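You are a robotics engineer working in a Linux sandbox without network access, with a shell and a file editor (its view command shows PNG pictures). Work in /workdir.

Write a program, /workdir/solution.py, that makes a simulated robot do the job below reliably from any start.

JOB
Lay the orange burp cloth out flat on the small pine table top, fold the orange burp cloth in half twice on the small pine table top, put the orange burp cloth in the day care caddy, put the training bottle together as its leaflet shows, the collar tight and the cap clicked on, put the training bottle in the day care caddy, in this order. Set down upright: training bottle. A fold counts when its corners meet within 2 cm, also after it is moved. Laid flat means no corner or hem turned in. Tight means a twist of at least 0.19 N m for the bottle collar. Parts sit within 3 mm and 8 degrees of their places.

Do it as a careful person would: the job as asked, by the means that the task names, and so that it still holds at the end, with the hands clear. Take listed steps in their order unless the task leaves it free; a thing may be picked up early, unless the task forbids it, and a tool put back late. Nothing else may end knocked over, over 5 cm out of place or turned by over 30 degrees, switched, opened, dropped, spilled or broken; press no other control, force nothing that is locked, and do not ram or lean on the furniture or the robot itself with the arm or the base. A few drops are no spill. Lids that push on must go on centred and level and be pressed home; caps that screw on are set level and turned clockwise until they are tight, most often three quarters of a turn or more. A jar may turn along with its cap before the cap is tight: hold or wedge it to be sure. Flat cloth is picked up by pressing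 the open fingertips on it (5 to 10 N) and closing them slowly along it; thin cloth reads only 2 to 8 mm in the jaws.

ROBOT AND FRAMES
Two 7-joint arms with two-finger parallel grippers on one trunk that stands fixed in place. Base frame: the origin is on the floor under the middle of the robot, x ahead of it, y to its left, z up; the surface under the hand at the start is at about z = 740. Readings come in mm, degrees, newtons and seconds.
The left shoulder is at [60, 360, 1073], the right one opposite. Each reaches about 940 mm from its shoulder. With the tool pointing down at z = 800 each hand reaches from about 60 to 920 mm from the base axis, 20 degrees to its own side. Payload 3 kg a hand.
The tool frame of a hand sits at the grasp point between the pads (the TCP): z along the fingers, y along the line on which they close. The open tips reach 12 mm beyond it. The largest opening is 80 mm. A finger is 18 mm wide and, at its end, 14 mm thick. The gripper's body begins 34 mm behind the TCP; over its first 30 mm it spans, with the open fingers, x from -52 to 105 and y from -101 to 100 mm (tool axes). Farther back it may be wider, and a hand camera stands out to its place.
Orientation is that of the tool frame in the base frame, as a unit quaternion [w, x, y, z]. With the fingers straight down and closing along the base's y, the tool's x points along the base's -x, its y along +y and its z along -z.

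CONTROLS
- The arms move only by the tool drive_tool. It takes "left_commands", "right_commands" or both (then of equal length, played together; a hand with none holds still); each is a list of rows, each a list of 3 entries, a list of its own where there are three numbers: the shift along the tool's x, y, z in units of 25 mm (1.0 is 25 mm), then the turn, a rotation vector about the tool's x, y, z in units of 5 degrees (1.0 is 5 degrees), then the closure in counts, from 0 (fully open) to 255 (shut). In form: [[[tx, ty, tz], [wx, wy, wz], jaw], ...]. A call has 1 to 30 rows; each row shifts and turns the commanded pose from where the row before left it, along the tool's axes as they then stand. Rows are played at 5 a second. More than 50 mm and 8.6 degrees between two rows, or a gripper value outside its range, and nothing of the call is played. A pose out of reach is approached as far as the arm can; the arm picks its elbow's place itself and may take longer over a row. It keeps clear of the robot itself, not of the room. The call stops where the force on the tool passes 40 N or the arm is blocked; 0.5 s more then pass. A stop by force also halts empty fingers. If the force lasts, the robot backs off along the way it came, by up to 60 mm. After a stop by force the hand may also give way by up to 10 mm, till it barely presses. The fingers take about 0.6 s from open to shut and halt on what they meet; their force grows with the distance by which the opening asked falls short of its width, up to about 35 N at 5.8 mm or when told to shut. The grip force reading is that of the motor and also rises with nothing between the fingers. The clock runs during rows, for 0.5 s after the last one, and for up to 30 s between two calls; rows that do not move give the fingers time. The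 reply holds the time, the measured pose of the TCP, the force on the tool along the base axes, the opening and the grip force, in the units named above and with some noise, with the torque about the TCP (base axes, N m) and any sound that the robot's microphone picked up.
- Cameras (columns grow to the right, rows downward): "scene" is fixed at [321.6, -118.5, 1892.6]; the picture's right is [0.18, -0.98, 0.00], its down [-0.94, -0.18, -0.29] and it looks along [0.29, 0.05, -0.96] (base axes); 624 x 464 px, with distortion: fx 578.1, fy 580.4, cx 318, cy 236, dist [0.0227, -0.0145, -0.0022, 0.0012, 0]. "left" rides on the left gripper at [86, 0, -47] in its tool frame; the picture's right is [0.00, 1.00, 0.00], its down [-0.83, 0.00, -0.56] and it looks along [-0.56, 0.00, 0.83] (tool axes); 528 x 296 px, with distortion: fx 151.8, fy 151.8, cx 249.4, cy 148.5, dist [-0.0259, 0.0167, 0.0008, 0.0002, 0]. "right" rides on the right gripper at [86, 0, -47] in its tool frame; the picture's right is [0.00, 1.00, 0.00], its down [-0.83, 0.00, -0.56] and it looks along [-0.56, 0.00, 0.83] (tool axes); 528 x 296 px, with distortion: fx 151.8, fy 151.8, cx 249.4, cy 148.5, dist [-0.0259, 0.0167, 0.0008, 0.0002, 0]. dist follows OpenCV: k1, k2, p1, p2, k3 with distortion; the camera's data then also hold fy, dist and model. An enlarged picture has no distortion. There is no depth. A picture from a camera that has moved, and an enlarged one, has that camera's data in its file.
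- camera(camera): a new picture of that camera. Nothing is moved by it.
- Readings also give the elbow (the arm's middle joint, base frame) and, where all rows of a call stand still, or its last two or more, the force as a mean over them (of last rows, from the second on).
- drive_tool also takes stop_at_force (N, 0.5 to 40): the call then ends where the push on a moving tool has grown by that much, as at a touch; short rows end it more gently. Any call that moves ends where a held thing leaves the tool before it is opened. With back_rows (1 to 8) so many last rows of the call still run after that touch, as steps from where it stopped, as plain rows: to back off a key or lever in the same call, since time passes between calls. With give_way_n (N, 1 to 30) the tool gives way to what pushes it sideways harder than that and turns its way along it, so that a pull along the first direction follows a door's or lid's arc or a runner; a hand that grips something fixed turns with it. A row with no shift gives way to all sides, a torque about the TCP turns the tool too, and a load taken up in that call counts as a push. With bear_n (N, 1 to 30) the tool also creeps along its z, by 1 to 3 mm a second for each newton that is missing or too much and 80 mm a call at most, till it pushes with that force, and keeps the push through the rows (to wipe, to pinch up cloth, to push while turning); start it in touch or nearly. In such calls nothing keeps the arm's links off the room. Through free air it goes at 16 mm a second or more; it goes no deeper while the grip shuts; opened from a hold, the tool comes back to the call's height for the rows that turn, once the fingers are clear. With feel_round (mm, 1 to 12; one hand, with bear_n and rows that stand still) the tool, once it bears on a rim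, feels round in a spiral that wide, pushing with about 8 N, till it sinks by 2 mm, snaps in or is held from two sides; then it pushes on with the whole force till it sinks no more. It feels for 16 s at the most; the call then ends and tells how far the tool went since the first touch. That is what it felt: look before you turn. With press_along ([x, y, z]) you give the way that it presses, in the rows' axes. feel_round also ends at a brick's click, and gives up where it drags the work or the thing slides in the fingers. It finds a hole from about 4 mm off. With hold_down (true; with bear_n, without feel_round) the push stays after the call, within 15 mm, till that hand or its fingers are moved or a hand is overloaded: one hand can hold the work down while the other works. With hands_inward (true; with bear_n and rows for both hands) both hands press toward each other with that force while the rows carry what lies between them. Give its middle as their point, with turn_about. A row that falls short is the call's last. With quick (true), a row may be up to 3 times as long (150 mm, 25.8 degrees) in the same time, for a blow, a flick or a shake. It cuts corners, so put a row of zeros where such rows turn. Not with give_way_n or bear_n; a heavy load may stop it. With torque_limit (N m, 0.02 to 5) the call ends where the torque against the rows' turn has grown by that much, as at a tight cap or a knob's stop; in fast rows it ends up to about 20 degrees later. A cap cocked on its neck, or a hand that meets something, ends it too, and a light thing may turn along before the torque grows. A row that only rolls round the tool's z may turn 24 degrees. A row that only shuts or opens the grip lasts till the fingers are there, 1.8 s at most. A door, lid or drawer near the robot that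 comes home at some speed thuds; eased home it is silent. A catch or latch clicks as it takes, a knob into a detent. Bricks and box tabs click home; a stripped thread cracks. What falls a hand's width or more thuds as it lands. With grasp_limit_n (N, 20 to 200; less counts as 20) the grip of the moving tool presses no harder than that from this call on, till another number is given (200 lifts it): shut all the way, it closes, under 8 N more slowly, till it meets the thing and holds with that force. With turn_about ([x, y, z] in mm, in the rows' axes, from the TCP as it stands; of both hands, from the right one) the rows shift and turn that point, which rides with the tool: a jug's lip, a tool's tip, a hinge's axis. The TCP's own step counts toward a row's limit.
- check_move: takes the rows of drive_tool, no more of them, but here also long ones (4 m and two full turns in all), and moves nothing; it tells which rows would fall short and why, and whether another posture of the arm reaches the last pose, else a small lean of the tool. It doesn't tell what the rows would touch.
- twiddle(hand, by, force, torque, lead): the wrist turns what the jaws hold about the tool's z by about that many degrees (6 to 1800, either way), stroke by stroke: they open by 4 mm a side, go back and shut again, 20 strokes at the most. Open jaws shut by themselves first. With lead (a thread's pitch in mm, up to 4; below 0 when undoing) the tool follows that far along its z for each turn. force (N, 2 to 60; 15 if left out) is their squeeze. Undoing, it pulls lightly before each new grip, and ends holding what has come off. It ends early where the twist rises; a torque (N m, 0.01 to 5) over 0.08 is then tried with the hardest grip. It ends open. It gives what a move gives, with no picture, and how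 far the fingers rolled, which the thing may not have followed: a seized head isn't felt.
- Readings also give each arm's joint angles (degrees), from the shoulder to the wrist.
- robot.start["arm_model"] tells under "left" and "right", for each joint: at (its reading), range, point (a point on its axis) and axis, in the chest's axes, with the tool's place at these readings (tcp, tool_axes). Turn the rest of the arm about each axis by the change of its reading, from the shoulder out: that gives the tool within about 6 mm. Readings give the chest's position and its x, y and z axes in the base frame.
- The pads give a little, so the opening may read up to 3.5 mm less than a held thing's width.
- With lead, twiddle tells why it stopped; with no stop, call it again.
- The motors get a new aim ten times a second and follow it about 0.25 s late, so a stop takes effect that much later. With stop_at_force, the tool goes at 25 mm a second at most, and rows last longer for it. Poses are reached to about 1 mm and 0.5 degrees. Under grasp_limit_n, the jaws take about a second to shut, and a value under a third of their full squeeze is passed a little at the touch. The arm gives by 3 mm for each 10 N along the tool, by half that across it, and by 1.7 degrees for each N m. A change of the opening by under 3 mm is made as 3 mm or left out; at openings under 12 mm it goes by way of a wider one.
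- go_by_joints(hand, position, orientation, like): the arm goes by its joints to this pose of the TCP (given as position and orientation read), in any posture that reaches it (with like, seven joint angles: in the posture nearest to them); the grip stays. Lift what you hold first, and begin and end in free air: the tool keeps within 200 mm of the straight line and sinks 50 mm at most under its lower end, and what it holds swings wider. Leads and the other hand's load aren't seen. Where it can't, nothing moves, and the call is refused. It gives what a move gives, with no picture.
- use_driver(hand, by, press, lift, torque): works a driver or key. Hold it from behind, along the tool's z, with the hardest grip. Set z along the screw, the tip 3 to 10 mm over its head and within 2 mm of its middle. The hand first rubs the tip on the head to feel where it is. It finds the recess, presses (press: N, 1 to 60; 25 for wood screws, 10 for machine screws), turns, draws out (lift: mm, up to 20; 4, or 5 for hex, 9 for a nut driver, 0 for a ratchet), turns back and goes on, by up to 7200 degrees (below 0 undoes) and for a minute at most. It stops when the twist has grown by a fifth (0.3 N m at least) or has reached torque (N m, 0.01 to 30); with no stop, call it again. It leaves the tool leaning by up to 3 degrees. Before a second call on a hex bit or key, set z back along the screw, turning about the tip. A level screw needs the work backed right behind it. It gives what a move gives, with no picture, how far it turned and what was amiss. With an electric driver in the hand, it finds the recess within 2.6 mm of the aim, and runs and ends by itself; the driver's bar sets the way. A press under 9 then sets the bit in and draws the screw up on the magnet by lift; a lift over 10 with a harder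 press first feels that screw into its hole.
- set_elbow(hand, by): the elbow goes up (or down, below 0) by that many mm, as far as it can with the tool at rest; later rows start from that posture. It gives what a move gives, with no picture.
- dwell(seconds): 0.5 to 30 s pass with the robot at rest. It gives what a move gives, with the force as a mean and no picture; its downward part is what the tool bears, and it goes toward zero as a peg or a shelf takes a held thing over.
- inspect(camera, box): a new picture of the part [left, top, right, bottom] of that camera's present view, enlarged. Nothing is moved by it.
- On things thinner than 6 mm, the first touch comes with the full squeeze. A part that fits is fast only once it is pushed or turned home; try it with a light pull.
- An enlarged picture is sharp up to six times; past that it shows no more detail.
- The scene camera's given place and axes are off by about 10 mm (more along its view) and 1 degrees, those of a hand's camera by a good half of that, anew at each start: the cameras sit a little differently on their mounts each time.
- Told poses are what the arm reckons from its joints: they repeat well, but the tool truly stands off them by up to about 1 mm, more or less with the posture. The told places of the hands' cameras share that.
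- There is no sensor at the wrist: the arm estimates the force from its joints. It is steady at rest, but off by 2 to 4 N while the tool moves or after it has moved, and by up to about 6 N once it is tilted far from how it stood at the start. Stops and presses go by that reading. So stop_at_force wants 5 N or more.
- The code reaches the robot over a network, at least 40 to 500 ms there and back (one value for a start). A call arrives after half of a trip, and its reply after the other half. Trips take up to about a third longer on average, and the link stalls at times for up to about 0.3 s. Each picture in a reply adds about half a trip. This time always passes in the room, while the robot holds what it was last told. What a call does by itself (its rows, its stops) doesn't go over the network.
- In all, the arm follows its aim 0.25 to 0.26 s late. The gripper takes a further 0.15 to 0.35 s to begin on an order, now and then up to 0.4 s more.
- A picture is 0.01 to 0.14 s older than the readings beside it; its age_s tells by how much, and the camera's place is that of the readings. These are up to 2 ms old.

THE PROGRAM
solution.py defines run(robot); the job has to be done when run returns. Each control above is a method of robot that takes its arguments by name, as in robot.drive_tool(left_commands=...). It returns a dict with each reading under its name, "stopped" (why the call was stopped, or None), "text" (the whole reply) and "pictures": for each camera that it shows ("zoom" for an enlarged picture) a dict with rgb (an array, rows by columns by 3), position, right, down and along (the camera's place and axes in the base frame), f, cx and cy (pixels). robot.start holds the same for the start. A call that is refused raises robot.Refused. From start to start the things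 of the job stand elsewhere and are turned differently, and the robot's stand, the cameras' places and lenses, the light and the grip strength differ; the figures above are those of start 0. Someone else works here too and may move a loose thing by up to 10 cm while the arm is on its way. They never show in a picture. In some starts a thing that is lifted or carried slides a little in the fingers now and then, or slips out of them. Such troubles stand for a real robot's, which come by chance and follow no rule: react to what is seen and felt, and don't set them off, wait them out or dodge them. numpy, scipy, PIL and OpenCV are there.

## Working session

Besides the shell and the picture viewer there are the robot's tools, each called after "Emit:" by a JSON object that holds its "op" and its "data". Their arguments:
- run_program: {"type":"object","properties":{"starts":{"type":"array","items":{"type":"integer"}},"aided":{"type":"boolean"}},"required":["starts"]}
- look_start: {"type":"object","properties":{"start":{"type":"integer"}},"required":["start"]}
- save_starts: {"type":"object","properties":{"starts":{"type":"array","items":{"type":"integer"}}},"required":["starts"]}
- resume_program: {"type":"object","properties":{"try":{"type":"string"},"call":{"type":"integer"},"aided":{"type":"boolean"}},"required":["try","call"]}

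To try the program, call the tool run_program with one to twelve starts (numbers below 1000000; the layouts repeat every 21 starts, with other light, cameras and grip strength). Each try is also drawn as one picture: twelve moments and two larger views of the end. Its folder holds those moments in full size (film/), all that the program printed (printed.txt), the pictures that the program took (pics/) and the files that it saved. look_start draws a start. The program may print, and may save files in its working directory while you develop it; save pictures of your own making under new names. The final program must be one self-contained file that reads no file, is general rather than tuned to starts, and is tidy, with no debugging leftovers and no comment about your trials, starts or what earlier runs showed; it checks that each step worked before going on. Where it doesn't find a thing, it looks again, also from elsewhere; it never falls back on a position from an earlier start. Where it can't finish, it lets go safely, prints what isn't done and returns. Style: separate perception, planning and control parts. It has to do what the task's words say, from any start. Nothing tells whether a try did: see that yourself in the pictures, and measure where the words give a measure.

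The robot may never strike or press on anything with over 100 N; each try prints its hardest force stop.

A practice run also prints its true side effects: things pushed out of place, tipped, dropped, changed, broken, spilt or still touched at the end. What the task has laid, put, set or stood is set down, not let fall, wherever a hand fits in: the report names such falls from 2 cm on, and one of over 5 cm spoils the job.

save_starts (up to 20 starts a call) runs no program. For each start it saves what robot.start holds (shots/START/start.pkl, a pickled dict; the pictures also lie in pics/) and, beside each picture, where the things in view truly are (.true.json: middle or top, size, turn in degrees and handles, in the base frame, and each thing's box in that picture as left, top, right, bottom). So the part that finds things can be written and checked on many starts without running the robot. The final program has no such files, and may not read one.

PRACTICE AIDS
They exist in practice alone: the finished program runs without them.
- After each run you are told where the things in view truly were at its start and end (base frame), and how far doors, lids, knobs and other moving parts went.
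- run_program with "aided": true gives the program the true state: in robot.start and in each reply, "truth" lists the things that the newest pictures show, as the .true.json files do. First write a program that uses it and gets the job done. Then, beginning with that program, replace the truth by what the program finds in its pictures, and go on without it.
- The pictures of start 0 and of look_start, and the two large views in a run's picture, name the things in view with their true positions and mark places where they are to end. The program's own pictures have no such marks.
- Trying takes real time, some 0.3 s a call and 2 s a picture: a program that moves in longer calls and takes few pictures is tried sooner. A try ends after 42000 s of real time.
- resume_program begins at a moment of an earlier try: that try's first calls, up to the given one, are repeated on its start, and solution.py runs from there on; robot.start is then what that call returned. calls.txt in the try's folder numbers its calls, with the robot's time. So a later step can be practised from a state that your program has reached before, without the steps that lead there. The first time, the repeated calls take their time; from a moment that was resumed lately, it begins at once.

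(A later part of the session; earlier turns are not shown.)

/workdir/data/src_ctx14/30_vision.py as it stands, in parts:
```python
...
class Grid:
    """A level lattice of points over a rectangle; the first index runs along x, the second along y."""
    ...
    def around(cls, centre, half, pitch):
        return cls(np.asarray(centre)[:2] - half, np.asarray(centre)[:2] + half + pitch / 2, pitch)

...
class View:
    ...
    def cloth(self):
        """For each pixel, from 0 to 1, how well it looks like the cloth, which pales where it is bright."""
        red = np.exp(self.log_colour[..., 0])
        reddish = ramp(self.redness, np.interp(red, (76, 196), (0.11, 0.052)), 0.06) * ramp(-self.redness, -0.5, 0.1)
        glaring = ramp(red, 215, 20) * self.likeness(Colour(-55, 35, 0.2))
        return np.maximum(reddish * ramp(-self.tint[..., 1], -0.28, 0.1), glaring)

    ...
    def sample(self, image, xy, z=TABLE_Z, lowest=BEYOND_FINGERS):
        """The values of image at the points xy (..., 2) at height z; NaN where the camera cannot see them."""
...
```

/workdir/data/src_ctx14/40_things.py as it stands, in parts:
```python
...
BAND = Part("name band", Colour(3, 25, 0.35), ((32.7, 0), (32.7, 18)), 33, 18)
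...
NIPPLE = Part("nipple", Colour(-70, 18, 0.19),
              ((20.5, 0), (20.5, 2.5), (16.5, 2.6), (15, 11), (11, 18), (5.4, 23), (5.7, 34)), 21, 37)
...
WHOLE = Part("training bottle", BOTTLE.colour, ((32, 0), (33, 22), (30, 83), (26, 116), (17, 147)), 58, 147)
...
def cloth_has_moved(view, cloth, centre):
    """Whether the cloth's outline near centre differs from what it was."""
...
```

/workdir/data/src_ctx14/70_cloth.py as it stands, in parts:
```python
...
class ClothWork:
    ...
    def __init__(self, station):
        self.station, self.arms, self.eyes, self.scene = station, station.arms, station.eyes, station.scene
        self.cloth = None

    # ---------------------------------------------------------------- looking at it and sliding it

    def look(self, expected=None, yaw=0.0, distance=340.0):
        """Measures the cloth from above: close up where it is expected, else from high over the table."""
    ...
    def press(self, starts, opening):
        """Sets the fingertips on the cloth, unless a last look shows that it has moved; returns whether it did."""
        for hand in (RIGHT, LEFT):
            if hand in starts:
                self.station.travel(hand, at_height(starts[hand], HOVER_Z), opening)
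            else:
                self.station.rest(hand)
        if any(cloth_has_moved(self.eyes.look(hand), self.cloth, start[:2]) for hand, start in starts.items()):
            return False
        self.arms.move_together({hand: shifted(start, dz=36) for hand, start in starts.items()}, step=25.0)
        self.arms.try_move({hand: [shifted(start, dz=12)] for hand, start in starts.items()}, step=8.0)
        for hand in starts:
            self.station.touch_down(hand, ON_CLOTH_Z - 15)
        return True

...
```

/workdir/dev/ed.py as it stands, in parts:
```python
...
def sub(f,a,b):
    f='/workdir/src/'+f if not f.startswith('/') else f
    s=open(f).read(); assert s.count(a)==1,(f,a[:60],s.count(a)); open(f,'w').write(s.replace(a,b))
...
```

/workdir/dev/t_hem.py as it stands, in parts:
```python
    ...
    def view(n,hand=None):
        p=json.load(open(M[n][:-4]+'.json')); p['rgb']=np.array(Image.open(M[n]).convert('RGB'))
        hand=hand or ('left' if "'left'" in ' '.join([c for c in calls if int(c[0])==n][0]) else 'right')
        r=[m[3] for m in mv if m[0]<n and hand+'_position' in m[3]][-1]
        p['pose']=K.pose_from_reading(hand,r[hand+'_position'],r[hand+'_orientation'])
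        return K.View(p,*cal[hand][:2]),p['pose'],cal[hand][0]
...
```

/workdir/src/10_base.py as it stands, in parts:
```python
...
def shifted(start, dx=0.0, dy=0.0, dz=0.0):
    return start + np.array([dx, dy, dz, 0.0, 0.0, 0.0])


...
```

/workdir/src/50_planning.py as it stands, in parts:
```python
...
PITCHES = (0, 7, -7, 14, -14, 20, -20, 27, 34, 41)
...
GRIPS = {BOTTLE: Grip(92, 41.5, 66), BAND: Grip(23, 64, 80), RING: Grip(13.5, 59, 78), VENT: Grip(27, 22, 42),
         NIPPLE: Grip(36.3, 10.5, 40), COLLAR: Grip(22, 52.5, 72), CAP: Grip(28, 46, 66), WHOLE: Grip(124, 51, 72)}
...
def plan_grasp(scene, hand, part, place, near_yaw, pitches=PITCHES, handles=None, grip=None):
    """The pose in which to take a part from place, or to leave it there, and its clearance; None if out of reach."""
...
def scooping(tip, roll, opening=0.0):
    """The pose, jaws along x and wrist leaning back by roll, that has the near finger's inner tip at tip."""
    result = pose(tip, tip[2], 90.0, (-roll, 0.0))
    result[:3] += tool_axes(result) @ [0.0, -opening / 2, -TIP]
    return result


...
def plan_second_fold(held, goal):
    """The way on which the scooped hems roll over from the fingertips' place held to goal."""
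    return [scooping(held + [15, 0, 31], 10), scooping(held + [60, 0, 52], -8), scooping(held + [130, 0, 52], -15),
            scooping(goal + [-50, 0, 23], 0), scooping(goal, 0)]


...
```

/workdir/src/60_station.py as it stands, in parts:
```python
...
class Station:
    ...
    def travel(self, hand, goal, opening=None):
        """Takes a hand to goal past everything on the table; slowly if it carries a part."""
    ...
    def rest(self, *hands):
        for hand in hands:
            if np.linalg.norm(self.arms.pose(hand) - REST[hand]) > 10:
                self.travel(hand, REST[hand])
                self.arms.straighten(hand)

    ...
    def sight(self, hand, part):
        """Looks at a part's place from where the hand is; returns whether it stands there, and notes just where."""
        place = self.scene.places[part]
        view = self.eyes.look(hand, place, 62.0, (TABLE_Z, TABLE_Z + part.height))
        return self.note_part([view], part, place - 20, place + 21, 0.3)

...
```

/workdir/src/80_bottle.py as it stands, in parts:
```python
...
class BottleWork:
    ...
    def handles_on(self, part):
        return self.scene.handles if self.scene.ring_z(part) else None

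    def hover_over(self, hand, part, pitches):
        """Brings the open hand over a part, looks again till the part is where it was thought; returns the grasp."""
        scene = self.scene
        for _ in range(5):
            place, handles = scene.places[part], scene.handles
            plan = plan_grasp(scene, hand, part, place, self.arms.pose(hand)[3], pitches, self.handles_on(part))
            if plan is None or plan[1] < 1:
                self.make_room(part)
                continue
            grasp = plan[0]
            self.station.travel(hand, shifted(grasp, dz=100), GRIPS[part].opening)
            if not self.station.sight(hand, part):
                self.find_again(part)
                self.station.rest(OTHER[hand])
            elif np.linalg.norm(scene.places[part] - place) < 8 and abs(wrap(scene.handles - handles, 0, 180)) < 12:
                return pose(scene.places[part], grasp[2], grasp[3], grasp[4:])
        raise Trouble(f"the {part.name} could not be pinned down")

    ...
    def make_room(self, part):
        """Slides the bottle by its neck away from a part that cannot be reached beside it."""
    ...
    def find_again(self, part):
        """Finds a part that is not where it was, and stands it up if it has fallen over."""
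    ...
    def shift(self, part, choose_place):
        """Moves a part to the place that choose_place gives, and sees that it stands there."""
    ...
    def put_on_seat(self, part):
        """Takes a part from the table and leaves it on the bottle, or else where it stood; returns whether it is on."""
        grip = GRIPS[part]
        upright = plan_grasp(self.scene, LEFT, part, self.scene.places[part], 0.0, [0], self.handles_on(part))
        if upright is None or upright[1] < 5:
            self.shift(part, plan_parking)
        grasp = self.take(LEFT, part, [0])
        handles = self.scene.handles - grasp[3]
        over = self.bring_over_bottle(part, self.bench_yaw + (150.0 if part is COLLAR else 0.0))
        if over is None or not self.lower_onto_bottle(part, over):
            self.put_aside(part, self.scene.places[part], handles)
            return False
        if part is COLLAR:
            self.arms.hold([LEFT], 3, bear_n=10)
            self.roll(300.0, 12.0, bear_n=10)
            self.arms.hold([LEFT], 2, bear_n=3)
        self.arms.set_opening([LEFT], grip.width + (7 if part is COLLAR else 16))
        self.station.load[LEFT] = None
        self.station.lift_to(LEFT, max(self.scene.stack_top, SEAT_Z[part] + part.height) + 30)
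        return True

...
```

```bash
cd /workdir; cat src/40_things.py
```

```text
# ======================================================================================
# Perception: the things of the job
# ======================================================================================

TABLE_SIZE = np.array([720.0, 935.0])
CADDY_SIZE, CADDY_RIM_Z, CADDY_FLOOR_Z, CADDY_WALL = np.array([340.0, 210.0]), 800.0, 744.0, 4.0
LEAFLET_SIZE, LEAFLET_HEIGHT = np.array([192.0, 420.0]), 265.0
CLOTH_SIZE = np.array([272.0, 372.0])
CADDY, PAPER = Colour(120, 22, 0.33, 0.8), Colour(112, 35, 0.18, 0.65)


@dataclass(frozen=True)
class Part:
    """A round part of the bottle. profile lists (radius, height) pairs; span is its farthest reach from its axis."""
    name: str
    colour: Colour
    profile: tuple
    span: float
    height: float


BOTTLE = Part("bottle", Colour(115, 30, 0.13, 0.42), ((32, 0), (32, 4), (28.8, 76), (20.7, 98)), 32, 98)
BELLY = Part("bottle between band and ring", BOTTLE.colour, ((31, 24), (28.8, 76)), 31, 76)
BAND = Part("name band", Colour(3, 25, 0.35), ((32.7, 0), (32.7, 18)), 33, 18)
RING = Part("handle ring", Colour(-141, 30, 0.25), ((30, 0), (30, 5)), 58, 34)
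HANDLES = Part("handles", RING.colour, ((42, 6), (55, 16), (58, 34)), 58, 34)
VENT = Part("air vent", Colour(130, 20, 0.6), ((16.5, 0), (20.5, 10), (20.5, 12), (11.5, 22)), 21, 22)
NIPPLE = Part("nipple", Colour(-70, 18, 0.19),
              ((20.5, 0), (20.5, 2.5), (16.5, 2.6), (15, 11), (11, 18), (5.4, 23), (5.7, 34)), 21, 37)
COLLAR = Part("collar", Colour(75, 20, 0.55), ((26.2, 0), (26.2, 18), (22.4, 24)), 27, 24)
CAP = Part("cap", Colour(66, 25, 0.22, 0.82), ((25.5, 0), (25.5, 12), (17, 43)), 27, 43)
PARTS = (BOTTLE, BAND, RING, VENT, NIPPLE, COLLAR, CAP)
SEAT_Z = {BAND: 744.0, RING: 818.0, VENT: 828.0, NIPPLE: 840.0, COLLAR: 825.5, CAP: 844.0}
WHOLE = Part("training bottle", BOTTLE.colour, ((32, 0), (33, 22), (30, 83), (26, 116), (17, 147)), 58, 147)


@dataclass
class Box:
    """A level rectangle."""
    centre: np.ndarray
    size: np.ndarray
    yaw: float = 0.0

    def point(self, along, across):
        """The point at these fractions, from -1 to 1, of the half size."""
        return self.centre + turned(np.stack(np.broadcast_arrays(along, across), -1) * self.size / 2, self.yaw)

    def distance(self, xy):
        """How far points lie outside the rectangle; below 0 inside it."""
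        beyond = np.abs(turned(np.asarray(xy) - self.centre, -self.yaw)) - self.size / 2
        return np.linalg.norm(np.maximum(beyond, 0), axis=-1) + np.minimum(beyond.max(-1), 0)

    @property
    def corners(self):
        return self.point(np.array([-1, 1, 1, -1]), np.array([-1, -1, 1, 1]))

    @property
    def low(self):
        return self.corners.min(0)

    @property
    def high(self):
        return self.corners.max(0)


def mean_of_seen(values, least, axis=-1):
    """The mean of the values that are not NaN; NaN where those are fewer than least."""
    seen = np.isfinite(values).sum(axis)
    return np.where(seen >= least, np.nansum(values, axis) / np.maximum(seen, 1), np.nan)


def top_view(views, images, grid, z=TABLE_Z):
    """The mean of the views' images over a grid; NaN where no view reaches."""
    return mean_of_seen(np.array([view.sample(image, grid.xy, z) for view, image in zip(views, images)]), 1, axis=0)


def blurred(view, image, xy, z, millimetres):
    sigma = millimetres * view.focal[0] / np.linalg.norm(view.centre - [*xy, z])
    return cv2.GaussianBlur(image.astype(np.float32), (0, 0), max(sigma, 0.3))


def edge_contrast(view, image, points, normals, z, margin, lowest=BEYOND_FINGERS):
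    """The mean drop of image across an outline of points (..., n, 2) with outward normals."""
    contrast = (view.sample(image, points - margin * normals, z, lowest)
                - view.sample(image, points + margin * normals, z, lowest))
    return mean_of_seen(contrast, 0.6 * points.shape[-2])


def find_step(profile, positions):
    """Where a profile rises most steeply, and by how much."""
    rise = np.nan_to_num(np.convolve(profile, [1, 1, 1, 0, -1, -1, -1], "same") / 3)
    rise[:3] = rise[-3:] = 0
    peak = rise.argmax()
    weights = np.maximum(rise - 0.5 * rise[peak], 0) * (np.abs(np.arange(len(rise)) - peak) < 4)
    return np.sum(weights * positions) / max(weights.sum(), 1e-9), rise[peak]


def find_table(views):
    """The pine top, from its front edge and its left edge."""
    grid = Grid((120, -520), (1000, 620), 2.0)
    wood = top_view(views, [view.wooden for view in views], grid)
    middle = np.abs(grid.xy[0, :, 1]) < 280
    front, front_step = find_step(mean_of_seen(wood[:, middle], 40), grid.xy[:, 0, 0])
    near = (grid.xy[:, 0, 0] > front + 10) & (grid.xy[:, 0, 0] < front + 380)
    left, left_step = find_step(-mean_of_seen(wood[near][:, grid.xy[0, :, 1] > 150], 40, axis=0),
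                                grid.xy[0, grid.xy[0, :, 1] > 150, 1])
    if min(front_step, left_step) < 0.3:
        return None
    return Box(np.array([front, left]) + TABLE_SIZE * [0.5, -0.5], TABLE_SIZE)


def find_front_edge(view, table, y):
    """The x of the table's front edge, from a close view of its bare stretches near y."""
    grid = Grid((table.low[0] - 20, y - 140), (table.low[0] + 20, y + 140), 0.8)
    covered = np.nan_to_num(view.sample(view.cloth, grid.xy)).max(0) > 0.5
    wood = view.sample(view.wooden, grid.xy)[:, ~ndimage.binary_dilation(covered, iterations=12)]
    edge, step = find_step(mean_of_seen(wood, 20), grid.xy[:, 0, 0])
    return edge if step > 0.3 else table.low[0]


def fit_box(views, images, start, outline, z, reach, swing):
    """Shifts and turns the rectangle start till the images drop along outline: (fractions, outward normals)."""
    box, (fractions, normals) = start, outline
    for pitch, turn in ((8.0, 3.0), (2.0, 1.0), (0.7, 0.3)):
        grid, margin = Grid.around(box.centre, reach, pitch), max(pitch, 2.0)
        smooth = [blurred(view, image, box.centre, z, 0.6 * margin) for view, image in zip(views, images)]
        fits = []
        for yaw in box.yaw + np.arange(-swing, swing + turn / 2, turn):
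            points = grid.xy[..., None, :] + turned(fractions * box.size / 2, yaw)
            scores = [edge_contrast(view, image, points, turned(normals, yaw), z, margin)
                      for view, image in zip(views, smooth)]
            fits.append((*grid.best(mean_of_seen(np.array(scores), (len(views) + 1) // 2, axis=0)), yaw))
        centre, score, yaw = max(fits, key=lambda fit: np.nan_to_num(fit[1]))
        box, reach, swing = Box(centre, box.size, yaw), 1.5 * pitch, turn
    return box if score > 0.2 else None


def sides(*spans):
    """The outline for fit_box from (outward normal, from, to) for each side that is to be used."""
    points = [np.array(normal) + np.outer(np.linspace(a, b, int(12 * (b - a)) + 2), np.abs(normal[::-1]))
              for normal, a, b in spans]
    return np.concatenate(points), np.concatenate([np.tile(s[0], (len(p), 1)) for s, p in zip(spans, points)])


def find_caddy(views, table):
    images = [view.likeness(CADDY) for view in views]
    grid = Grid(table.low, table.high, 5.0)
    filled = ndimage.uniform_filter(np.nan_to_num(top_view(views, images, grid, CADDY_RIM_Z)), CADDY_SIZE // 5,
                                    mode="constant")
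    start = Box(grid.best(np.where(grid.xy[..., 1] < table.centre[1] - 100, filled, 0))[0], CADDY_SIZE)
    outline = sides(((0, 1), -0.8, 0.8), ((0, -1), -0.8, 0.8), ((1, 0), -0.7, 0.7), ((-1, 0), -0.7, 0.7))
    return fit_box(views, images, start, outline, CADDY_RIM_Z, 56.0, 24.0)


def find_leaflet(views, table):
    """The footprint of the standing leaflet, from its lower front edge."""
    start = Box(table.centre + [200.0, 0.0], LEAFLET_SIZE)
    outline = sides(((-1, 0), -0.98, 0.98), ((0, 1), -0.95, -0.8), ((0, -1), -0.95, -0.8))
    return fit_box(views, [view.likeness(PAPER) for view in views], start, outline, TABLE_Z, 160.0, 21.0)


def outline_match(view, image, part, places, base_z, margin, lowest=BEYOND_FINGERS):
    """How well image draws the outline of a part that stands at base_z, for each of its places (..., 2)."""
    radii, heights = np.array(part.profile, float).T
    drop = view.centre[2] - base_z
    gains = drop / np.maximum(drop - heights, 1.0)
    normals = heading(np.arange(0.0, 360.0, 15.0)).T
    offsets = places - view.centre[:2]
    outermost = (gains * ((offsets @ normals.T)[..., None] + radii)).argmax(-1)
    rim = view.centre[:2] + gains[outermost, None] * (offsets[..., None, :] + radii[outermost, None] * normals)
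    return edge_contrast(view, image, rim, normals, base_z, margin, lowest)


def find_upright(views, marks, low, high, lowest=BEYOND_FINGERS, allowed=None):
    """The axis of a stack of (part, base height) at an allowed place between low and high, and how well it fits."""
    layers = [(view, view.likeness(part.colour), part, z) for view in views for part, z in marks]
    grid = Grid(low, high, 4.0)
    for margin in (4.0, 1.5):
        middle = grid.xy.mean((0, 1))
        scores = [outline_match(view, blurred(view, image, middle, z, 0.6 * margin), part, grid.xy, z, margin, lowest)
                  for view, image, part, z in layers]
        scores = mean_of_seen(np.array(scores), (len(layers) + 1) // 2, axis=0)
        place, score = grid.best(np.where(allowed(grid.xy), scores, np.nan) if allowed else scores)
        grid = Grid.around(place, 5.0, 0.25)
    return place, np.nan_to_num(score)


def find_handles(views, place, base_z=TABLE_Z):
    """The direction of the ring's handles, as a bearing."""
    angles, scores = np.arange(0.0, 180.0, 2.0), []
    for view in views:
        image = blurred(view, view.likeness(RING.colour), place, base_z, 1.5)
        scores += [view.sample(image, place + radius * heading(angles).T, base_z + height)
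                   for radius, height in ((36, 4), (-36, 4), (42, 6), (-42, 6))]
    return angles[np.nan_to_num(scores).sum(0).argmax()]


@dataclass
class Lie:
    """How a part rests: the middle of its foot, and the tilt of its axis from upright toward a bearing."""
    foot: np.ndarray
    tilt: float
    toward: float

    @classmethod
    def resting(cls, part, middle, tilt, toward, base_z=TABLE_Z):
        lie = cls(np.zeros(3), tilt, toward)
        lie.foot = np.array([*(middle - lie.on_axis(part.height / 2)[:2]), base_z - lie.circles(part)[..., 2].min()])
        return lie

    @cached_property
    def turn(self):
        return leaning(self.tilt * heading(self.toward))

    def on_axis(self, height):
        return self.foot + height * self.turn[:, 2]

    def circles(self, part, seat=0.0):
        """Points around each circle of the profile of a part that sits that far up the axis, (circles, points, 3)."""
        around = heading(np.arange(0.0, 360.0, 15.0)).T @ self.turn[:, :2].T
        return np.array([self.on_axis(seat + height) + radius * around for radius, height in part.profile])


def find_patch(views, colour, grid, preference):
    """The place on a grid that best has a colour, and how strongly it has it."""
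    seen = top_view(views, [view.likeness(colour) for view in views], grid, TABLE_Z + 25)
    return grid.best(ndimage.gaussian_filter(np.nan_to_num(seen) * preference, 12 / grid.pitch))


def silhouette(view, circles, grid, z):
    """What a round body hides from the camera of a grid at height z."""
    rays = circles - view.centre
    hidden = view.centre[:2] + rays[..., :2] * (z - view.centre[2]) / rays[..., 2:]
    pixels = np.round(16 * (hidden - grid.low) / grid.pitch).astype(np.int32)[..., ::-1]
    mask = np.zeros(grid.xy.shape[:2], np.float32)
    for pair in zip(pixels, pixels[1:]):
        cv2.fillConvexPoly(mask, cv2.convexHull(np.concatenate(pair)), 1.0, shift=4)
    return mask


def find_lie(views, part, marks, near, allowed):
    """How a part rests near a place, by the silhouettes of its marks (part, base height), and how well that fits."""
    z, pitch, slack = TABLE_Z + 25, (part.height + 30) / 60, 24
    tries = [(tilt, toward, TABLE_Z) for tilt in range(15, 180, 15) for toward in range(0, 360, 15)]
    tries += [(tilt, 0, TABLE_Z + raised) for tilt in (0, 180) for raised in (0, 18)]
    for _ in range(3):
        grid, wider = (Grid.around(near, cells * pitch, pitch) for cells in (60, 60 + slack))
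        layers = [(view, mark, seat - TABLE_Z,
                   np.nan_to_num(view.sample(view.likeness(mark.colour), wider.xy, z) * allowed(wider.xy) - 0.5))
                  for view in views for mark, seat in marks]
        fits = []
        for tilt, toward, base_z in tries:
            lie = Lie.resting(part, near, tilt, toward, base_z)
            masks = [silhouette(view, lie.circles(mark, seat), grid, z) for view, mark, seat, _ in layers]
            scores = sum(cv2.matchTemplate(layer[3], mask, cv2.TM_CCORR) for layer, mask in zip(layers, masks))
            place, score = Grid.around(near, slack * pitch, pitch).best(scores)
            fits.append((score, 2 * score / np.sum(masks), place, (tilt, toward, base_z)))
        fits.sort(key=lambda fit: -fit[0])
        _, match, near, best = fits[0]
        tilt, toward, base_z = best
        tries = [fit[3] for fit in fits[:30]] + [(tilt + a, toward + b, base_z + c) for a, b, c in product(
            (-5, 0, 5), (-5, 0, 5), (0, 6)) if 0 <= tilt + a <= 180]
    return Lie.resting(part, near, *best), match


@dataclass
class Cloth:
    """The cloth as seen from above. Its corners run near right, far right, far left, near left."""
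    outline: np.ndarray
    area: float
    box: Box
    corners: np.ndarray


def find_cloth(view, centre, half, places, z=TABLE_Z + 3):
    """The cloth, if all of it is in view within half of centre; places tells where parts of a like colour stand."""
    grid = Grid.around(centre, half, 1.0)
    likeness = view.sample(view.cloth, grid.xy, z)
    for part in {BAND, NIPPLE} & set(places):
        likeness[np.linalg.norm(grid.xy - places[part], axis=2) < part.span + 8] *= 0
    mask = cv2.morphologyEx((np.nan_to_num(likeness) > 0.5).astype(np.uint8), cv2.MORPH_OPEN, np.ones((3, 3)))
    mask = cv2.morphologyEx(mask, cv2.MORPH_CLOSE, cv2.getStructuringElement(cv2.MORPH_ELLIPSE, (13, 13)))
    contours = cv2.findContours(mask, cv2.RETR_EXTERNAL, cv2.CHAIN_APPROX_NONE)[0]
    contour = max(contours, key=cv2.contourArea, default=None)
    if contour is None or cv2.contourArea(contour) < 0.1 * CLOTH_SIZE.prod():
        return None
    unseen = ndimage.binary_dilation(np.isnan(likeness), iterations=3, border_value=1)
    if unseen[contour[:, 0, 1], contour[:, 0, 0]].any():
        return None
    outline = grid.locate(contour)
    middle, size, angle = cv2.minAreaRect(outline.astype(np.float32))
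    yaw = wrap(angle, period=90.0)
    box = Box(np.array(middle), np.array(size if abs(wrap(angle - yaw, period=180.0)) < 45 else size[::-1]), yaw)
    return Cloth(outline, cv2.contourArea(contour), box, find_corners(outline))


def find_corners(outline):
    """The ends of the longest diagonal and the points farthest from it on either side."""
    hull = cv2.convexHull(outline.astype(np.float32))[:, 0].astype(float)
    lengths = np.linalg.norm(hull[:, None] - hull, axis=2)
    first, second = hull[list(np.unravel_index(lengths.argmax(), lengths.shape))]
    aside = (hull - first) @ turned(second - first, 90.0)
    corners = np.array([first, hull[aside.argmin()], second, hull[aside.argmax()]])
    offsets = corners - corners.mean(0)
    return np.roll(corners, -np.argmin([abs(wrap(bearing(o) + 135.0)) for o in offsets]), axis=0)


def lane(start, direction, steps, width):
    """Points in lines side by side that run from start in a direction, (lines, steps, 2)."""
    return start + turned(np.stack(np.meshgrid(steps, np.arange(-width / 2, width / 2, 0.5)), -1), direction)


def find_hem(view, start, direction, width):
    """How far the cloth reaches from start in a direction, as a mean over a lane of that width."""
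    steps = np.arange(0.0, 150.0, 0.5)
    seen = np.nan_to_num(view.sample(view.cloth, lane(start, direction, steps, width), TABLE_Z + 2, WHOLE_PICTURE))
    strips = np.array([strip.mean(0) for strip in np.array_split(seen, 5)])
    return steps[np.cumsum(strips - 0.5, axis=1).argmax(1)].mean()


def find_halves(view, pinch, direction):
    """How far the cloth reaches back and ahead from a pinching hand's pose, in a lane that the caddy does not hide."""
    steps = np.arange(70.0, 150.0)
    for inset in (14, 22, 30, 38):
        lanes = np.array([lane(pinch[:2] + inset * heading(pinch[3]), direction + turn, steps, 16.0)
                          for turn in (180.0, 0.0)])
        if np.nan_to_num(view.sample(view.likeness(CADDY), lanes, TABLE_Z + 2, WHOLE_PICTURE)).mean() < 0.03:
            break
    seen = view.sample(view.redness.clip(-0.03, 0.17), lanes, TABLE_Z + 2, WHOLE_PICTURE)
    return [find_step(-profile, steps)[0] for profile in mean_of_seen(seen, 8, axis=1)]


def cloth_has_moved(view, cloth, centre):
    """Whether the cloth's outline near centre differs from what it was."""
    grid = Grid.around(centre, 90.0, 3.0)
    seen = view.sample(view.cloth, grid.xy, TABLE_Z + 3)
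    known = np.zeros(seen.shape, np.uint8)
    cv2.fillPoly(known, [np.round((cloth.outline - grid.low) / grid.pitch).astype(np.int32)[:, ::-1]], 1)
    missing = ndimage.binary_erosion(known, iterations=3, border_value=1) & (seen < 0.2)
    extra = ~ndimage.binary_dilation(known, iterations=8) & (seen > 0.8)
    return ndimage.binary_opening(missing | extra, iterations=1).sum() * grid.pitch ** 2 > 500
```

```bash
cd /workdir; cat src/30_vision.py; ls runs/142_start266/pics | head -50 | tr '\n' ' '
```

```text
# ======================================================================================
# Perception: cameras and colours
# ======================================================================================

@dataclass(frozen=True)
class Colour:
    """A sector in the plane of log(red/green) and log(blue/green), with the pine top at its origin."""
    hue: float
    spread: float
    weakest: float
    strongest: float = 9.0


def ramp(value, threshold, width):
    return np.clip(0.5 + (value - threshold) / width, 0, 1)


class Grid:
    """A level lattice of points over a rectangle; the first index runs along x, the second along y."""

    def __init__(self, low, high, pitch):
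        self.low, self.pitch = np.array(low, float), pitch
        steps = [np.arange(a, b, pitch) for a, b in zip(low, high)]
        self.xy = np.stack(np.meshgrid(*steps, indexing="ij"), -1)

    @classmethod
    def around(cls, centre, half, pitch):
        return cls(np.asarray(centre)[:2] - half, np.asarray(centre)[:2] + half + pitch / 2, pitch)

    def locate(self, pixels):
        """Positions of OpenCV's (column, row) points in an image over this grid."""
        return self.low + self.pitch * np.asarray(pixels, float).reshape(-1, 2)[:, ::-1]

    def best(self, scores):
        """The position and the value of the highest score."""
        index = np.unravel_index(np.nan_to_num(scores, nan=-1e9).argmax(), scores.shape)
        return self.xy[index], scores[index]


class View:
    """A hand camera's picture. mount is the camera's error of place and turn, wood the pine top's tint."""

    def __init__(self, picture, mount=np.zeros(6), wood=np.zeros(2)):
        told = np.array([picture["right"], picture["down"], picture["along"]], float)
        self.axes = Rotation.from_rotvec(mount[3:], degrees=True).as_matrix() @ told
        self.centre = picture["pose"][:3] - (TCP_IN_CAMERA + mount[:3]) @ self.axes
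        self.focal = np.array([picture["f"], picture.get("fy", picture["f"])], float)
        self.principal = np.array([picture["cx"], picture["cy"]], float)
        self.distortion = np.array(picture.get("dist", np.zeros(5)), float)
        self.rgb, self.wood = np.asarray(picture["rgb"], np.float32), wood

    @cached_property
    def log_colour(self):
        return np.log(cv2.GaussianBlur(self.rgb, (0, 0), 0.7) + 6.0)

    @cached_property
    def tint(self):
        return (self.log_colour[..., [0, 2]] - self.log_colour[..., [1]] - self.wood).astype(np.float32)

    def likeness(self, colour):
        """For each pixel, from 0 to 1, how well it has that colour."""
        strength = np.linalg.norm(self.tint, axis=2)
        off_hue = np.abs(wrap(np.degrees(np.arctan2(self.tint[..., 1], self.tint[..., 0])) - colour.hue))
        return (ramp(strength, colour.weakest, colour.weakest) * ramp(-strength, -colour.strongest, 0.15)
                * ramp(-off_hue, -colour.spread, 15.0))

    @cached_property
    def wooden(self):
        """For each pixel, from 0 to 1, how well it looks like the pine top."""
        tinted = ramp(-np.linalg.norm(self.tint, axis=2), -0.16, 0.1)
        light = self.log_colour[..., 1]
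        usual = np.percentile(light[tinted >= min(0.5, tinted.max())], 70)
        return tinted * ramp(light, usual - 0.4, 0.5)

    @cached_property
    def redness(self):
        """For each pixel, how much redder it is than pine and than anything grey."""
        return self.tint[..., 0] + 0.38 * self.tint[..., 1]

    @cached_property
    def cloth(self):
        """For each pixel, from 0 to 1, how well it looks like the cloth, which pales where it is bright."""
        red = np.exp(self.log_colour[..., 0])
        reddish = ramp(self.redness, np.interp(red, (76, 196), (0.11, 0.052)), 0.06) * ramp(-self.redness, -0.5, 0.1)
        glaring = ramp(red, 215, 20) * self.likeness(Colour(-55, 35, 0.2))
        return np.maximum(reddish * ramp(-self.tint[..., 1], -0.28, 0.1), glaring)

    def project(self, xy, z):
        """Pixels of the points xy (..., 2) at height z; far off the picture for points that are out of view."""
        local = (xy - self.centre[:2]) @ self.axes[:, :2].T + np.multiply.outer(z - self.centre[2], self.axes[:, 2])
        depth = np.maximum(local[..., 2], 1e-3)
        x, y = np.clip(local[..., 0] / depth, -3, 3), np.clip(local[..., 1] / depth, -3, 3)
        k1, k2, p1, p2, k3 = self.distortion
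        r2 = x * x + y * y
        gain = 1 + r2 * (k1 + r2 * (k2 + r2 * k3))
        bent = np.stack([x * gain + 2 * p1 * x * y + p2 * (r2 + 2 * x * x),
                         y * gain + p1 * (r2 + 2 * y * y) + 2 * p2 * x * y], -1)
        return bent * self.focal + self.principal

    def sample(self, image, xy, z=TABLE_Z, lowest=BEYOND_FINGERS):
        """The values of image at the points xy (..., 2) at height z; NaN where the camera cannot see them."""
        pixels = self.project(xy, z).astype(np.float32)
        rows = max(1, int(self.principal[1] + lowest * self.focal[1]))
        values = cv2.remap(np.ascontiguousarray(image[:rows], np.float32), pixels.reshape(-1, pixels.shape[-2], 2),
                           None, cv2.INTER_LINEAR, borderValue=(np.nan,) * 4)
        return values.reshape(pixels.shape[:-1] + image.shape[2:])


def find_wood_tint(pictures):
    """The commonest warm tint straight under the camera, which is that of the pine top."""
    views = [View(picture) for picture in pictures]
    tints = np.concatenate([v.sample(v.tint, Grid.around(v.centre + [120, 0, 0], 250, 4.0).xy).reshape(-1, 2)
                            for v in views])
    tints = tints[np.isfinite(tints[:, 0])]
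    warm = tints[(tints[:, 1] < -0.18) & (tints[:, 0] < 0.36)]
    if len(warm) < 500:
        raise Trouble("a hand camera does not see the pine table")
    tint = np.median(warm, axis=0)
    for _ in range(5):
        tint = np.mean(tints[np.linalg.norm(tints - tint, axis=1) < 0.1], axis=0)
    return tint


def blur_within(values, valid, sigma):
    weight = cv2.GaussianBlur(valid.astype(np.float32), (0, 0), sigma)
    return cv2.GaussianBlur(np.where(valid, values, 0).astype(np.float32), (0, 0), sigma) / (weight + 1e-6)


def find_mount_shift(pictures):
    """How far the black finger pads stand off their usual place before the camera, in pictures of the open hand."""
    top, left = int(pictures[0]["cy"]) + 15, int(pictures[0]["cx"]) - 135
    bright = np.max([np.mean(p["rgb"], axis=2) for p in pictures], axis=0)[top:top + 115, left:left + 270]
    dark = ndimage.binary_opening(bright < 0.47 * np.median(bright), iterations=2)
    blobs = sorted(cv2.findContours(dark.astype(np.uint8), cv2.RETR_EXTERNAL, cv2.CHAIN_APPROX_NONE)[0],
                   key=cv2.contourArea)[-2:]
    if len(blobs) < 2 or cv2.contourArea(blobs[0]) < 350:
        raise Trouble("a hand camera does not see its finger pads")
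    moments = [cv2.moments(cv2.convexHull(blob)) for blob in blobs]
    pixels = np.array([[m["m10"] / m["m00"] + left, m["m01"] / m["m00"] + top] for m in moments])
    view = View(pictures[0])
    slopes = cv2.undistortPoints((pixels - view.principal)[:, None] / view.focal, np.eye(3), view.distortion)[:, 0]
    depth = PAD_SPACING / np.linalg.norm(slopes[0] - slopes[1])
    return depth * np.append(slopes.mean(0), 1.0) - PADS_IN_CAMERA


def plane_motion(picture, xy):
    """How the table points xy seem to move for each degree that the camera is turned on its mount, (..., 2, 3)."""
    view = View(picture)
    rays = np.dstack([xy - view.centre[:2], np.full(xy.shape[:2], TABLE_Z - view.centre[2])]) @ view.axes.T
    columns = []
    for change in np.eye(6)[3:] * 0.1:
        moved = View(picture, change)
        aims = rays @ moved.axes
        seen_at = moved.centre[:2] + aims[..., :2] * (TABLE_Z - moved.centre[2]) / aims[..., 2:]
        columns.append((seen_at - xy) / 0.1)
    return np.stack(columns, -1)


def find_mount_error(pictures, wood):
    """How the camera really sits on its hand; its turn is the one at which the table looks alike from all poses."""
    views = [View(picture, wood=wood) for picture in pictures]
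    grid = Grid.around(views[0].centre + [100, 0, 0], 360, 3.0)
    motions = [plane_motion(picture, grid.xy) for picture in pictures]
    prior = np.eye(3) / 0.6 ** 2
    mount = np.append(find_mount_shift(pictures), np.zeros(3))
    for sigma in (4, 4, 4, 2, 2, 2, 1, 1, 1, 1):
        details, slopes, usable = [], [], []
        for picture, view in zip(pictures, views):
            planes = View(picture, mount).sample(np.dstack([view.tint, view.log_colour[..., 1]]), grid.xy)
            wooden = np.linalg.norm(planes[..., :2], axis=2) < 0.17
            if sigma > 2:
                valid, values = np.isfinite(planes[..., 0]), wooden * 0.3
                near_wood = cv2.GaussianBlur(wooden.astype(np.float32), (0, 0), 3 * sigma) > 0.6
            else:
                valid, values = ndimage.binary_erosion(wooden, iterations=2), planes[..., 2]
                near_wood = valid
            details.append(blur_within(values, valid, sigma) - blur_within(values, valid, 3 * sigma))
            slopes.append(np.stack(np.gradient(details[-1], grid.pitch), -1))
            usable.append(ndimage.binary_erosion(valid, iterations=2 * sigma) & near_wood)
        normal, pull = np.zeros((3, 3)), np.zeros(3)
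        for a, b in combinations(range(len(pictures)), 2):
            both = usable[a] & usable[b]
            if both.sum() < 100:
                continue
            miss = (details[a] - details[b])[both]
            change = np.einsum("ni,nij->nj", (slopes[a] + slopes[b])[both] / 2, motions[a][both] - motions[b][both])
            weight = 1 / (miss ** 2 + 4 * np.median(miss ** 2) + 1e-9) / (4 * sigma ** 2)
            normal += change.T @ (change * weight[:, None])
            pull += change.T @ (miss * weight)
        mount[3:] += np.linalg.solve(normal + prior, pull - prior @ mount[3:])
    return mount


class Eyes:
    """Takes calibrated pictures with the hand cameras."""

    SIZE = np.array([528, 296])

    def __init__(self, robot, arms):
        self.robot, self.arms = robot, arms
        self.calibration = {}

    def picture(self, hand, box=None):
        reply = self.robot.camera(camera=hand) if box is None else self.robot.inspect(camera=hand, box=box)
        return {**reply["pictures"][hand if box is None else "zoom"], "pose": self.arms.pose(hand)}

    def calibrate(self, hand, pictures):
        """Learns a camera from pictures of the table; returns them as views."""
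        wood = find_wood_tint(pictures)
        self.calibration[hand] = (find_mount_error(pictures, wood), wood, pictures[0])
        return [View(picture, *self.calibration[hand][:2]) for picture in pictures]

    def look(self, hand, xy=None, half=None, heights=(TABLE_Z,)):
        """The whole view, or the part of it that holds a rectangle about xy at these heights."""
        mount, wood, sample = self.calibration[hand]
        if xy is None:
            return View(self.picture(hand), mount, wood)
        here = self.arms.pose(hand)
        right, down, along = CAMERA_AXES @ tool_axes(here).T
        whole = View({**sample, "pose": here, "right": right, "down": down, "along": along}, mount)
        corners = np.asarray(xy) + half * np.array([[1, 1], [1, -1], [-1, 1], [-1, -1]])
        pixels = np.clip(np.concatenate([whole.project(corners, z) for z in heights]), 0, self.SIZE)
        size = self.SIZE * np.clip(np.max(np.ptp(pixels, axis=0) / self.SIZE), 1 / 6, 1)
        low = np.clip((pixels.min(0) + pixels.max(0) - size) / 2, 0, self.SIZE - size)
        return View(self.picture(hand, [int(v) for v in (*low, *(low + size))]), mount, wood)
000_left.json 000_left.png 000_right.json 000_right.png 000_scene.json 000_scene.png 003_left.json 003_left.png 004_right.json 004_right.png 007_left.json 007_left.png 008_right.json 008_right.png 010_left.json 010_left.png 011_right.json 011_right.png 014_left.json 014_left.png 015_right.json 015_right.png 019_right.json 019_right.png 027_right.json 027_right.png 035_zoom.json 035_zoom.png 038_zoom.json 038_zoom.png 043_zoom.json 043_zoom.png 060_zoom.json 060_zoom.png 064_zoom.json 064_zoom.png 081_zoom.json 081_zoom.png 091_right.json 091_right.png 092_zoom.json 092_zoom.png 101_left.json 101_left.png 118_zoom.json 118_zoom.png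 121_right.json 121_right.png 122_zoom.json 122_zoom.png 
```

```bash
cd /workdir; ls runs/142_start266/pics | grep png | tail -42 | tr '\n' ' '; cat dev/devlib.py | head -70; cat dev/ed.py
```

```text
000_scene.png 003_left.png 004_right.png 007_left.png 008_right.png 010_left.png 011_right.png 014_left.png 015_right.png 019_right.png 027_right.png 035_zoom.png 038_zoom.png 043_zoom.png 060_zoom.png 064_zoom.png 081_zoom.png 091_right.png 092_zoom.png 101_left.png 118_zoom.png 121_right.png 122_zoom.png 128_right.png 141_zoom.png 145_right.png 146_zoom.png 154_left.png 155_right.png 172_zoom.png 180_left.png 188_zoom.png 196_left.png 204_zoom.png 212_left.png 220_zoom.png 227_left.png 235_zoom.png 243_left.png 250_zoom.png 258_left.png 265_zoom.png """dev helpers: build the sources into a module, logging proxy"""
import glob,types,sys,pickle,os,builtins,time,json
import numpy as np
np.set_printoptions(precision=1,suppress=True,linewidth=220)
def source(): return ''.join(open(f).read() for f in sorted(glob.glob('/workdir/src/*.py')))
def build(src=None):
    src=src or source()
    m=types.ModuleType('core'); sys.modules['core']=m
    import linecache; linecache.cache['core.py']=(len(src),None,src.splitlines(True),'core.py')
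    exec(compile(src,'core.py','exec'),m.__dict__); return m
class Proxy:
    def __init__(s,robot):
        s.r=robot; s.start=robot.start; s.Refused=robot.Refused; s.truth={}; s.n=0; s.last=robot.start; s.note(robot.start); s.f=open('calls.log','a'); s.g=open('moves.pk','ab')
    def note(s,r):
        for t in r.get('truth') or []: s.truth[t['name']]=t
    def __getattr__(s,name):
        fn=getattr(s.r,name)
        def call(**k):
            r=fn(**k); s.n+=1; s.note(r)
            if name!='check_move': s.last=r
            if name in('drive_tool','go_by_joints'): pickle.dump((s.n,name,k,{a:b for a,b in r.items() if a not in('pictures','truth')}),s.g); s.g.flush()
            hs=[h for h in('left','right') if (h+'_commands' in k or k.get('hand')==h) and h+'_position' in r]
            extra=[l[:130] for l in r['text'].split('\n') if not l.startswith(('left_','right_','time','chest','stops so far'))] if name in('drive_tool','go_by_joints') else ''
            print(s.n,r.get('time'),name,{a:b for a,b in k.items() if not a.endswith(('commands','position','orientation','like'))} or '',*[f"{h[0]}[{len(k.get(h+'_commands',[]))}] {r[h+'_position']} F{r[h+'_force']} Tz{r[h+'_ft_torque'][2]} w{r[h+'_width']} g{r[h+'_grasp_force']} E{[int(v) for v in r[h+'_elbow']]}"+(" J%s"%[round(v) for v in r[h+'_joint angles']] if h=='right' else '') for h in hs],extra or '',file=s.f,flush=True)
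            return r
        return call
import re
def sub(f,a,b):
    f='/workdir/src/'+f if not f.startswith('/') else f
    s=open(f).read(); assert s.count(a)==1,(f,a[:60],s.count(a)); open(f,'w').write(s.replace(a,b))
def fn(f,name,new):
    """replace a whole def (method or function) by new text"""
    f='/workdir/src/'+f; L=open(f).read().split('\n')
    idx=[i for i,l in enumerate(L) if re.match(r'\s*def %s\('%name,l)]; assert len(idx)==1,(f,name,idx)
    i=idx[0]; ind=len(L[i])-len(L[i].lstrip()); j=i+1
    while j<len(L) and (not L[j].strip() or len(L[j])-len(L[j].lstrip())>ind): j+=1
    while not L[j-1].strip(): j-=1
    if not new.strip():
        while j<len(L)-1 and not L[j].strip(): j+=1
        L[i:j]=[]
    else: L[i:j]=new.strip('\n').split('\n')
    open(f,'w').write('\n'.join(L))
```

```bash
cd /workdir; python -c "
from PIL import Image
im=Image.open('runs/142_start266/pics/180_left.png'); im.resize((im.width*2,im.height*2),Image.LANCZOS).save('view/a.png')"
```

```text
(no output)
```

View /workdir/view/a.png

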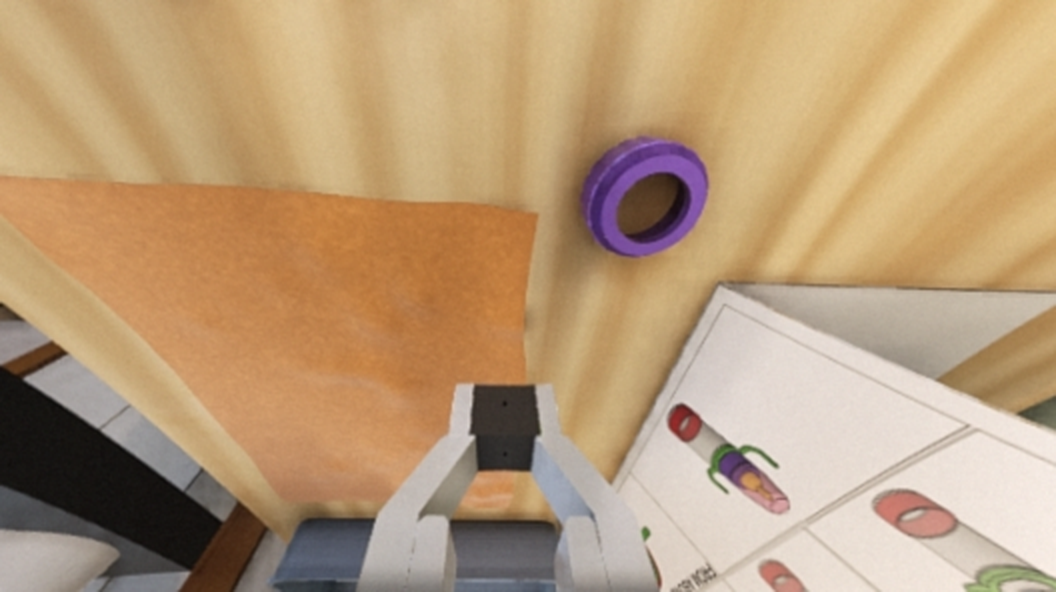

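```bash
cd /workdir; cp -r src data/src_ctx15; cd dev; cat > /tmp/e1.py <<'EOF'
from ed import *
sub('40_things.py','''def find_cloth(view, centre, half, places, z=TABLE_Z + 3):
    """The cloth, if all of it is in view within half of centre; places tells where parts of a like colour stand."""
    grid = Grid.around(centre, half, 1.0)
    likeness = view.sample(view.cloth, grid.xy, z)
    for part in {BAND, NIPPLE} & set(places):
        likeness[np.linalg.norm(grid.xy - places[part], axis=2) < part.span + 8] *= 0
''','''def cloth_on_grid(view, grid, places, z=TABLE_Z + 3):
    """How well each point of a grid looks like the cloth, leaving out the places where parts stand."""
    likeness = view.sample(view.cloth, grid.xy, z)
    for part, place in places.items():
        likeness[np.linalg.norm(grid.xy - place, axis=2) < part.profile[0][0] + 8] *= 0
    return likeness


def find_cloth(view, centre, half, places, z=TABLE_Z + 3):
    """The cloth, if all of it is in view within half of centre."""
    grid = Grid.around(centre, half, 1.0)
    likeness = cloth_on_grid(view, grid, places, z)
''')
sub('40_things.py','''def cloth_has_moved(view, cloth, centre):''','''def cloth_has_moved(view, cloth, centre, places):''')
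sub('40_things.py','''    seen = view.sample(view.cloth, grid.xy, TABLE_Z + 3)
    known''','''    seen = cloth_on_grid(view, grid, places)
    known''')
sub('70_cloth.py','''        self.cloth = None

''','''        self.cloth = self.doubted = None

''')
sub('70_cloth.py','''        if any(cloth_has_moved(self.eyes.look(hand), self.cloth, start[:2]) for hand, start in starts.items()):
            return False
''','''        confirmed = self.doubted and np.abs(self.doubted.corners - self.cloth.corners).max() < 6
        if not confirmed and any(cloth_has_moved(self.eyes.look(hand), self.cloth, start[:2], self.scene.places)
                                 for hand, start in starts.items()):
            self.doubted = self.cloth
            return False
''')
sub('50_planning.py','''    return [scooping(held + [15, 0, 31], 10), scooping(held + [60, 0, 52], -8), scooping(held + [130, 0, 52], -15),
            scooping(goal + [-50, 0, 23], 0), scooping(goal, 0)]''','''    return [scooping(held + [15, 0, 31], 10), scooping(held + [60, 0, 52], -8), scooping(goal + [-200, 0, 55], -15),
            scooping(goal + [-120, 0, 75], -8), scooping(goal + [-40, 0, 60], 0), scooping(goal, 0)]''')
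sub('80_bottle.py','''            if plan is None or plan[1] < 1:
                self.make_room(part)
                continue
            grasp = plan[0]
            self.station.travel(hand, shifted(grasp, dz=100), GRIPS[part].opening)
            if not self.station.sight(hand, part):
                self.find_again(part)
                self.station.rest(OTHER[hand])
''','''            grasp, room = plan or (None, 0.0)
            if pitches is not PITCHES and room < 5:
                self.shift(part, plan_bench if part is WHOLE else plan_parking)
                continue
            if room < 1:
                self.make_room(part)
                continue
            self.station.rest(OTHER[hand])
            self.station.travel(hand, shifted(grasp, dz=100), GRIPS[part].opening)
            if not self.station.sight(hand, part):
                self.find_again(part)
''')
sub('80_bottle.py','''        upright = plan_grasp(self.scene, LEFT, part, self.scene.places[part], 0.0, [0], self.handles_on(part))
        if upright is None or upright[1] < 5:
            self.shift(part, plan_parking)
''','')
EOF
PYTHONPATH=. python /tmp/e1.py; cd ..; grep -n -i -E "stop|force" runs/142_start265/calls.log | grep -v stop_at_force | cut -c1-330 | head; tail -22 runs/142_start265/steps.log | cut -c1-250
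```

```text
857:612 970.4 drive_tool  r[15] [443.7, -292.8, 949.1] F[0.9, 0.5, -2.4] Tz0.27 w51.8 g17.3 E[60, -400, 1396] J[33, -17, -24, 156, -11, 40, 18] ["right joints allow a turn about the tool's z of: [110.0, -260.0]", 'the right forearm leant on something, up to 15 N', 'stopped in row 13 (right hand): the arm was blocked (forearm on 
585 press_cap_home -> None
588 find_upright ((name band 744.00) (handle ring 818.00)) [515.9 -14.9] [556.9  26.1] -> ([536.9   4.1] 0.34) (err [0.9 0.1] tz 745.00 tilt 0)
588 find_handles [536.9   4.1] 818.00 -> 66.00 (-114.00 (826.00 850.00))
588 look_from_above -81.72 ->
588 find_upright ((cap 844.00)) [524.9  -7.9] [549.9  17.1] -> ([536.9   4.4] 0.51) (err [0.9 0.4] tz 844.00 tilt 0)
588 sits_right cap -> True
588 fit cap -> None
588 KEEP cap 588
588 assemble -> None
588 KEEP assembled 588
595 find_caddy Box[709.3 -32.2][720. 935.]0.0 -> Box[ 566.8 -347.6][340. 210.]-0.4
600 find_cloth [ 566.8 -347.6] [180. 115.] 750.00 -> 0.258 Box[ 580.8 -344.4][194.7 144.4]1.9 [[487,-419],[672,-414],[675,-272],[484,-282]] TRUE [[492,-284,745],[490,-287,745],[497,-284,748],[482,-282,747]] top 761 0.27 gaps [4, 15, 15]
604 find_upright ((name band 744.00) (handle ring 818.00)) [516.9 -15.9] [557.9  25.1] -> ([534.6   4.9] 0.33) (err [-1.4  0.9] tz 745.00 tilt 0)
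604 find_handles [534.6   4.9] 818.00 -> 66.00 (-114.00 (826.00 850.00))
604 hover_over right training bottle (0.00) -> [534.6   4.9 864.   62.4   0.    0. ]
608 take right training bottle (0.00) -> [534.6   4.9 864.   62.4   0.    0. ]
608 plan_low_carry right [534.5   4.8 877.7  62.3  -0.3  -0. ] [ 444.8 -151.4  878.     0.     0.     0. ] training bottle -> ([ 444.8 -151.4  877.7    0.     0.     0. ])
617 leave right training bottle -> None
617 carry_to_caddy [ 444.8 -346.7  868.     0.     0.     0. ] -> None
618 find_upright ((name band 744.00) (handle ring 818.00)) [ 424.5 -313.4] [ 465.5 -272.4] -> ([ 444.8 -292.1] 0.22) (err [1.8 0.9] tz 749.00 tilt 0)
618 find_handles [ 444.8 -292.1] 818.00 -> 4.00 (-176.00 (830.00 854.00))
618 pack -> None
```

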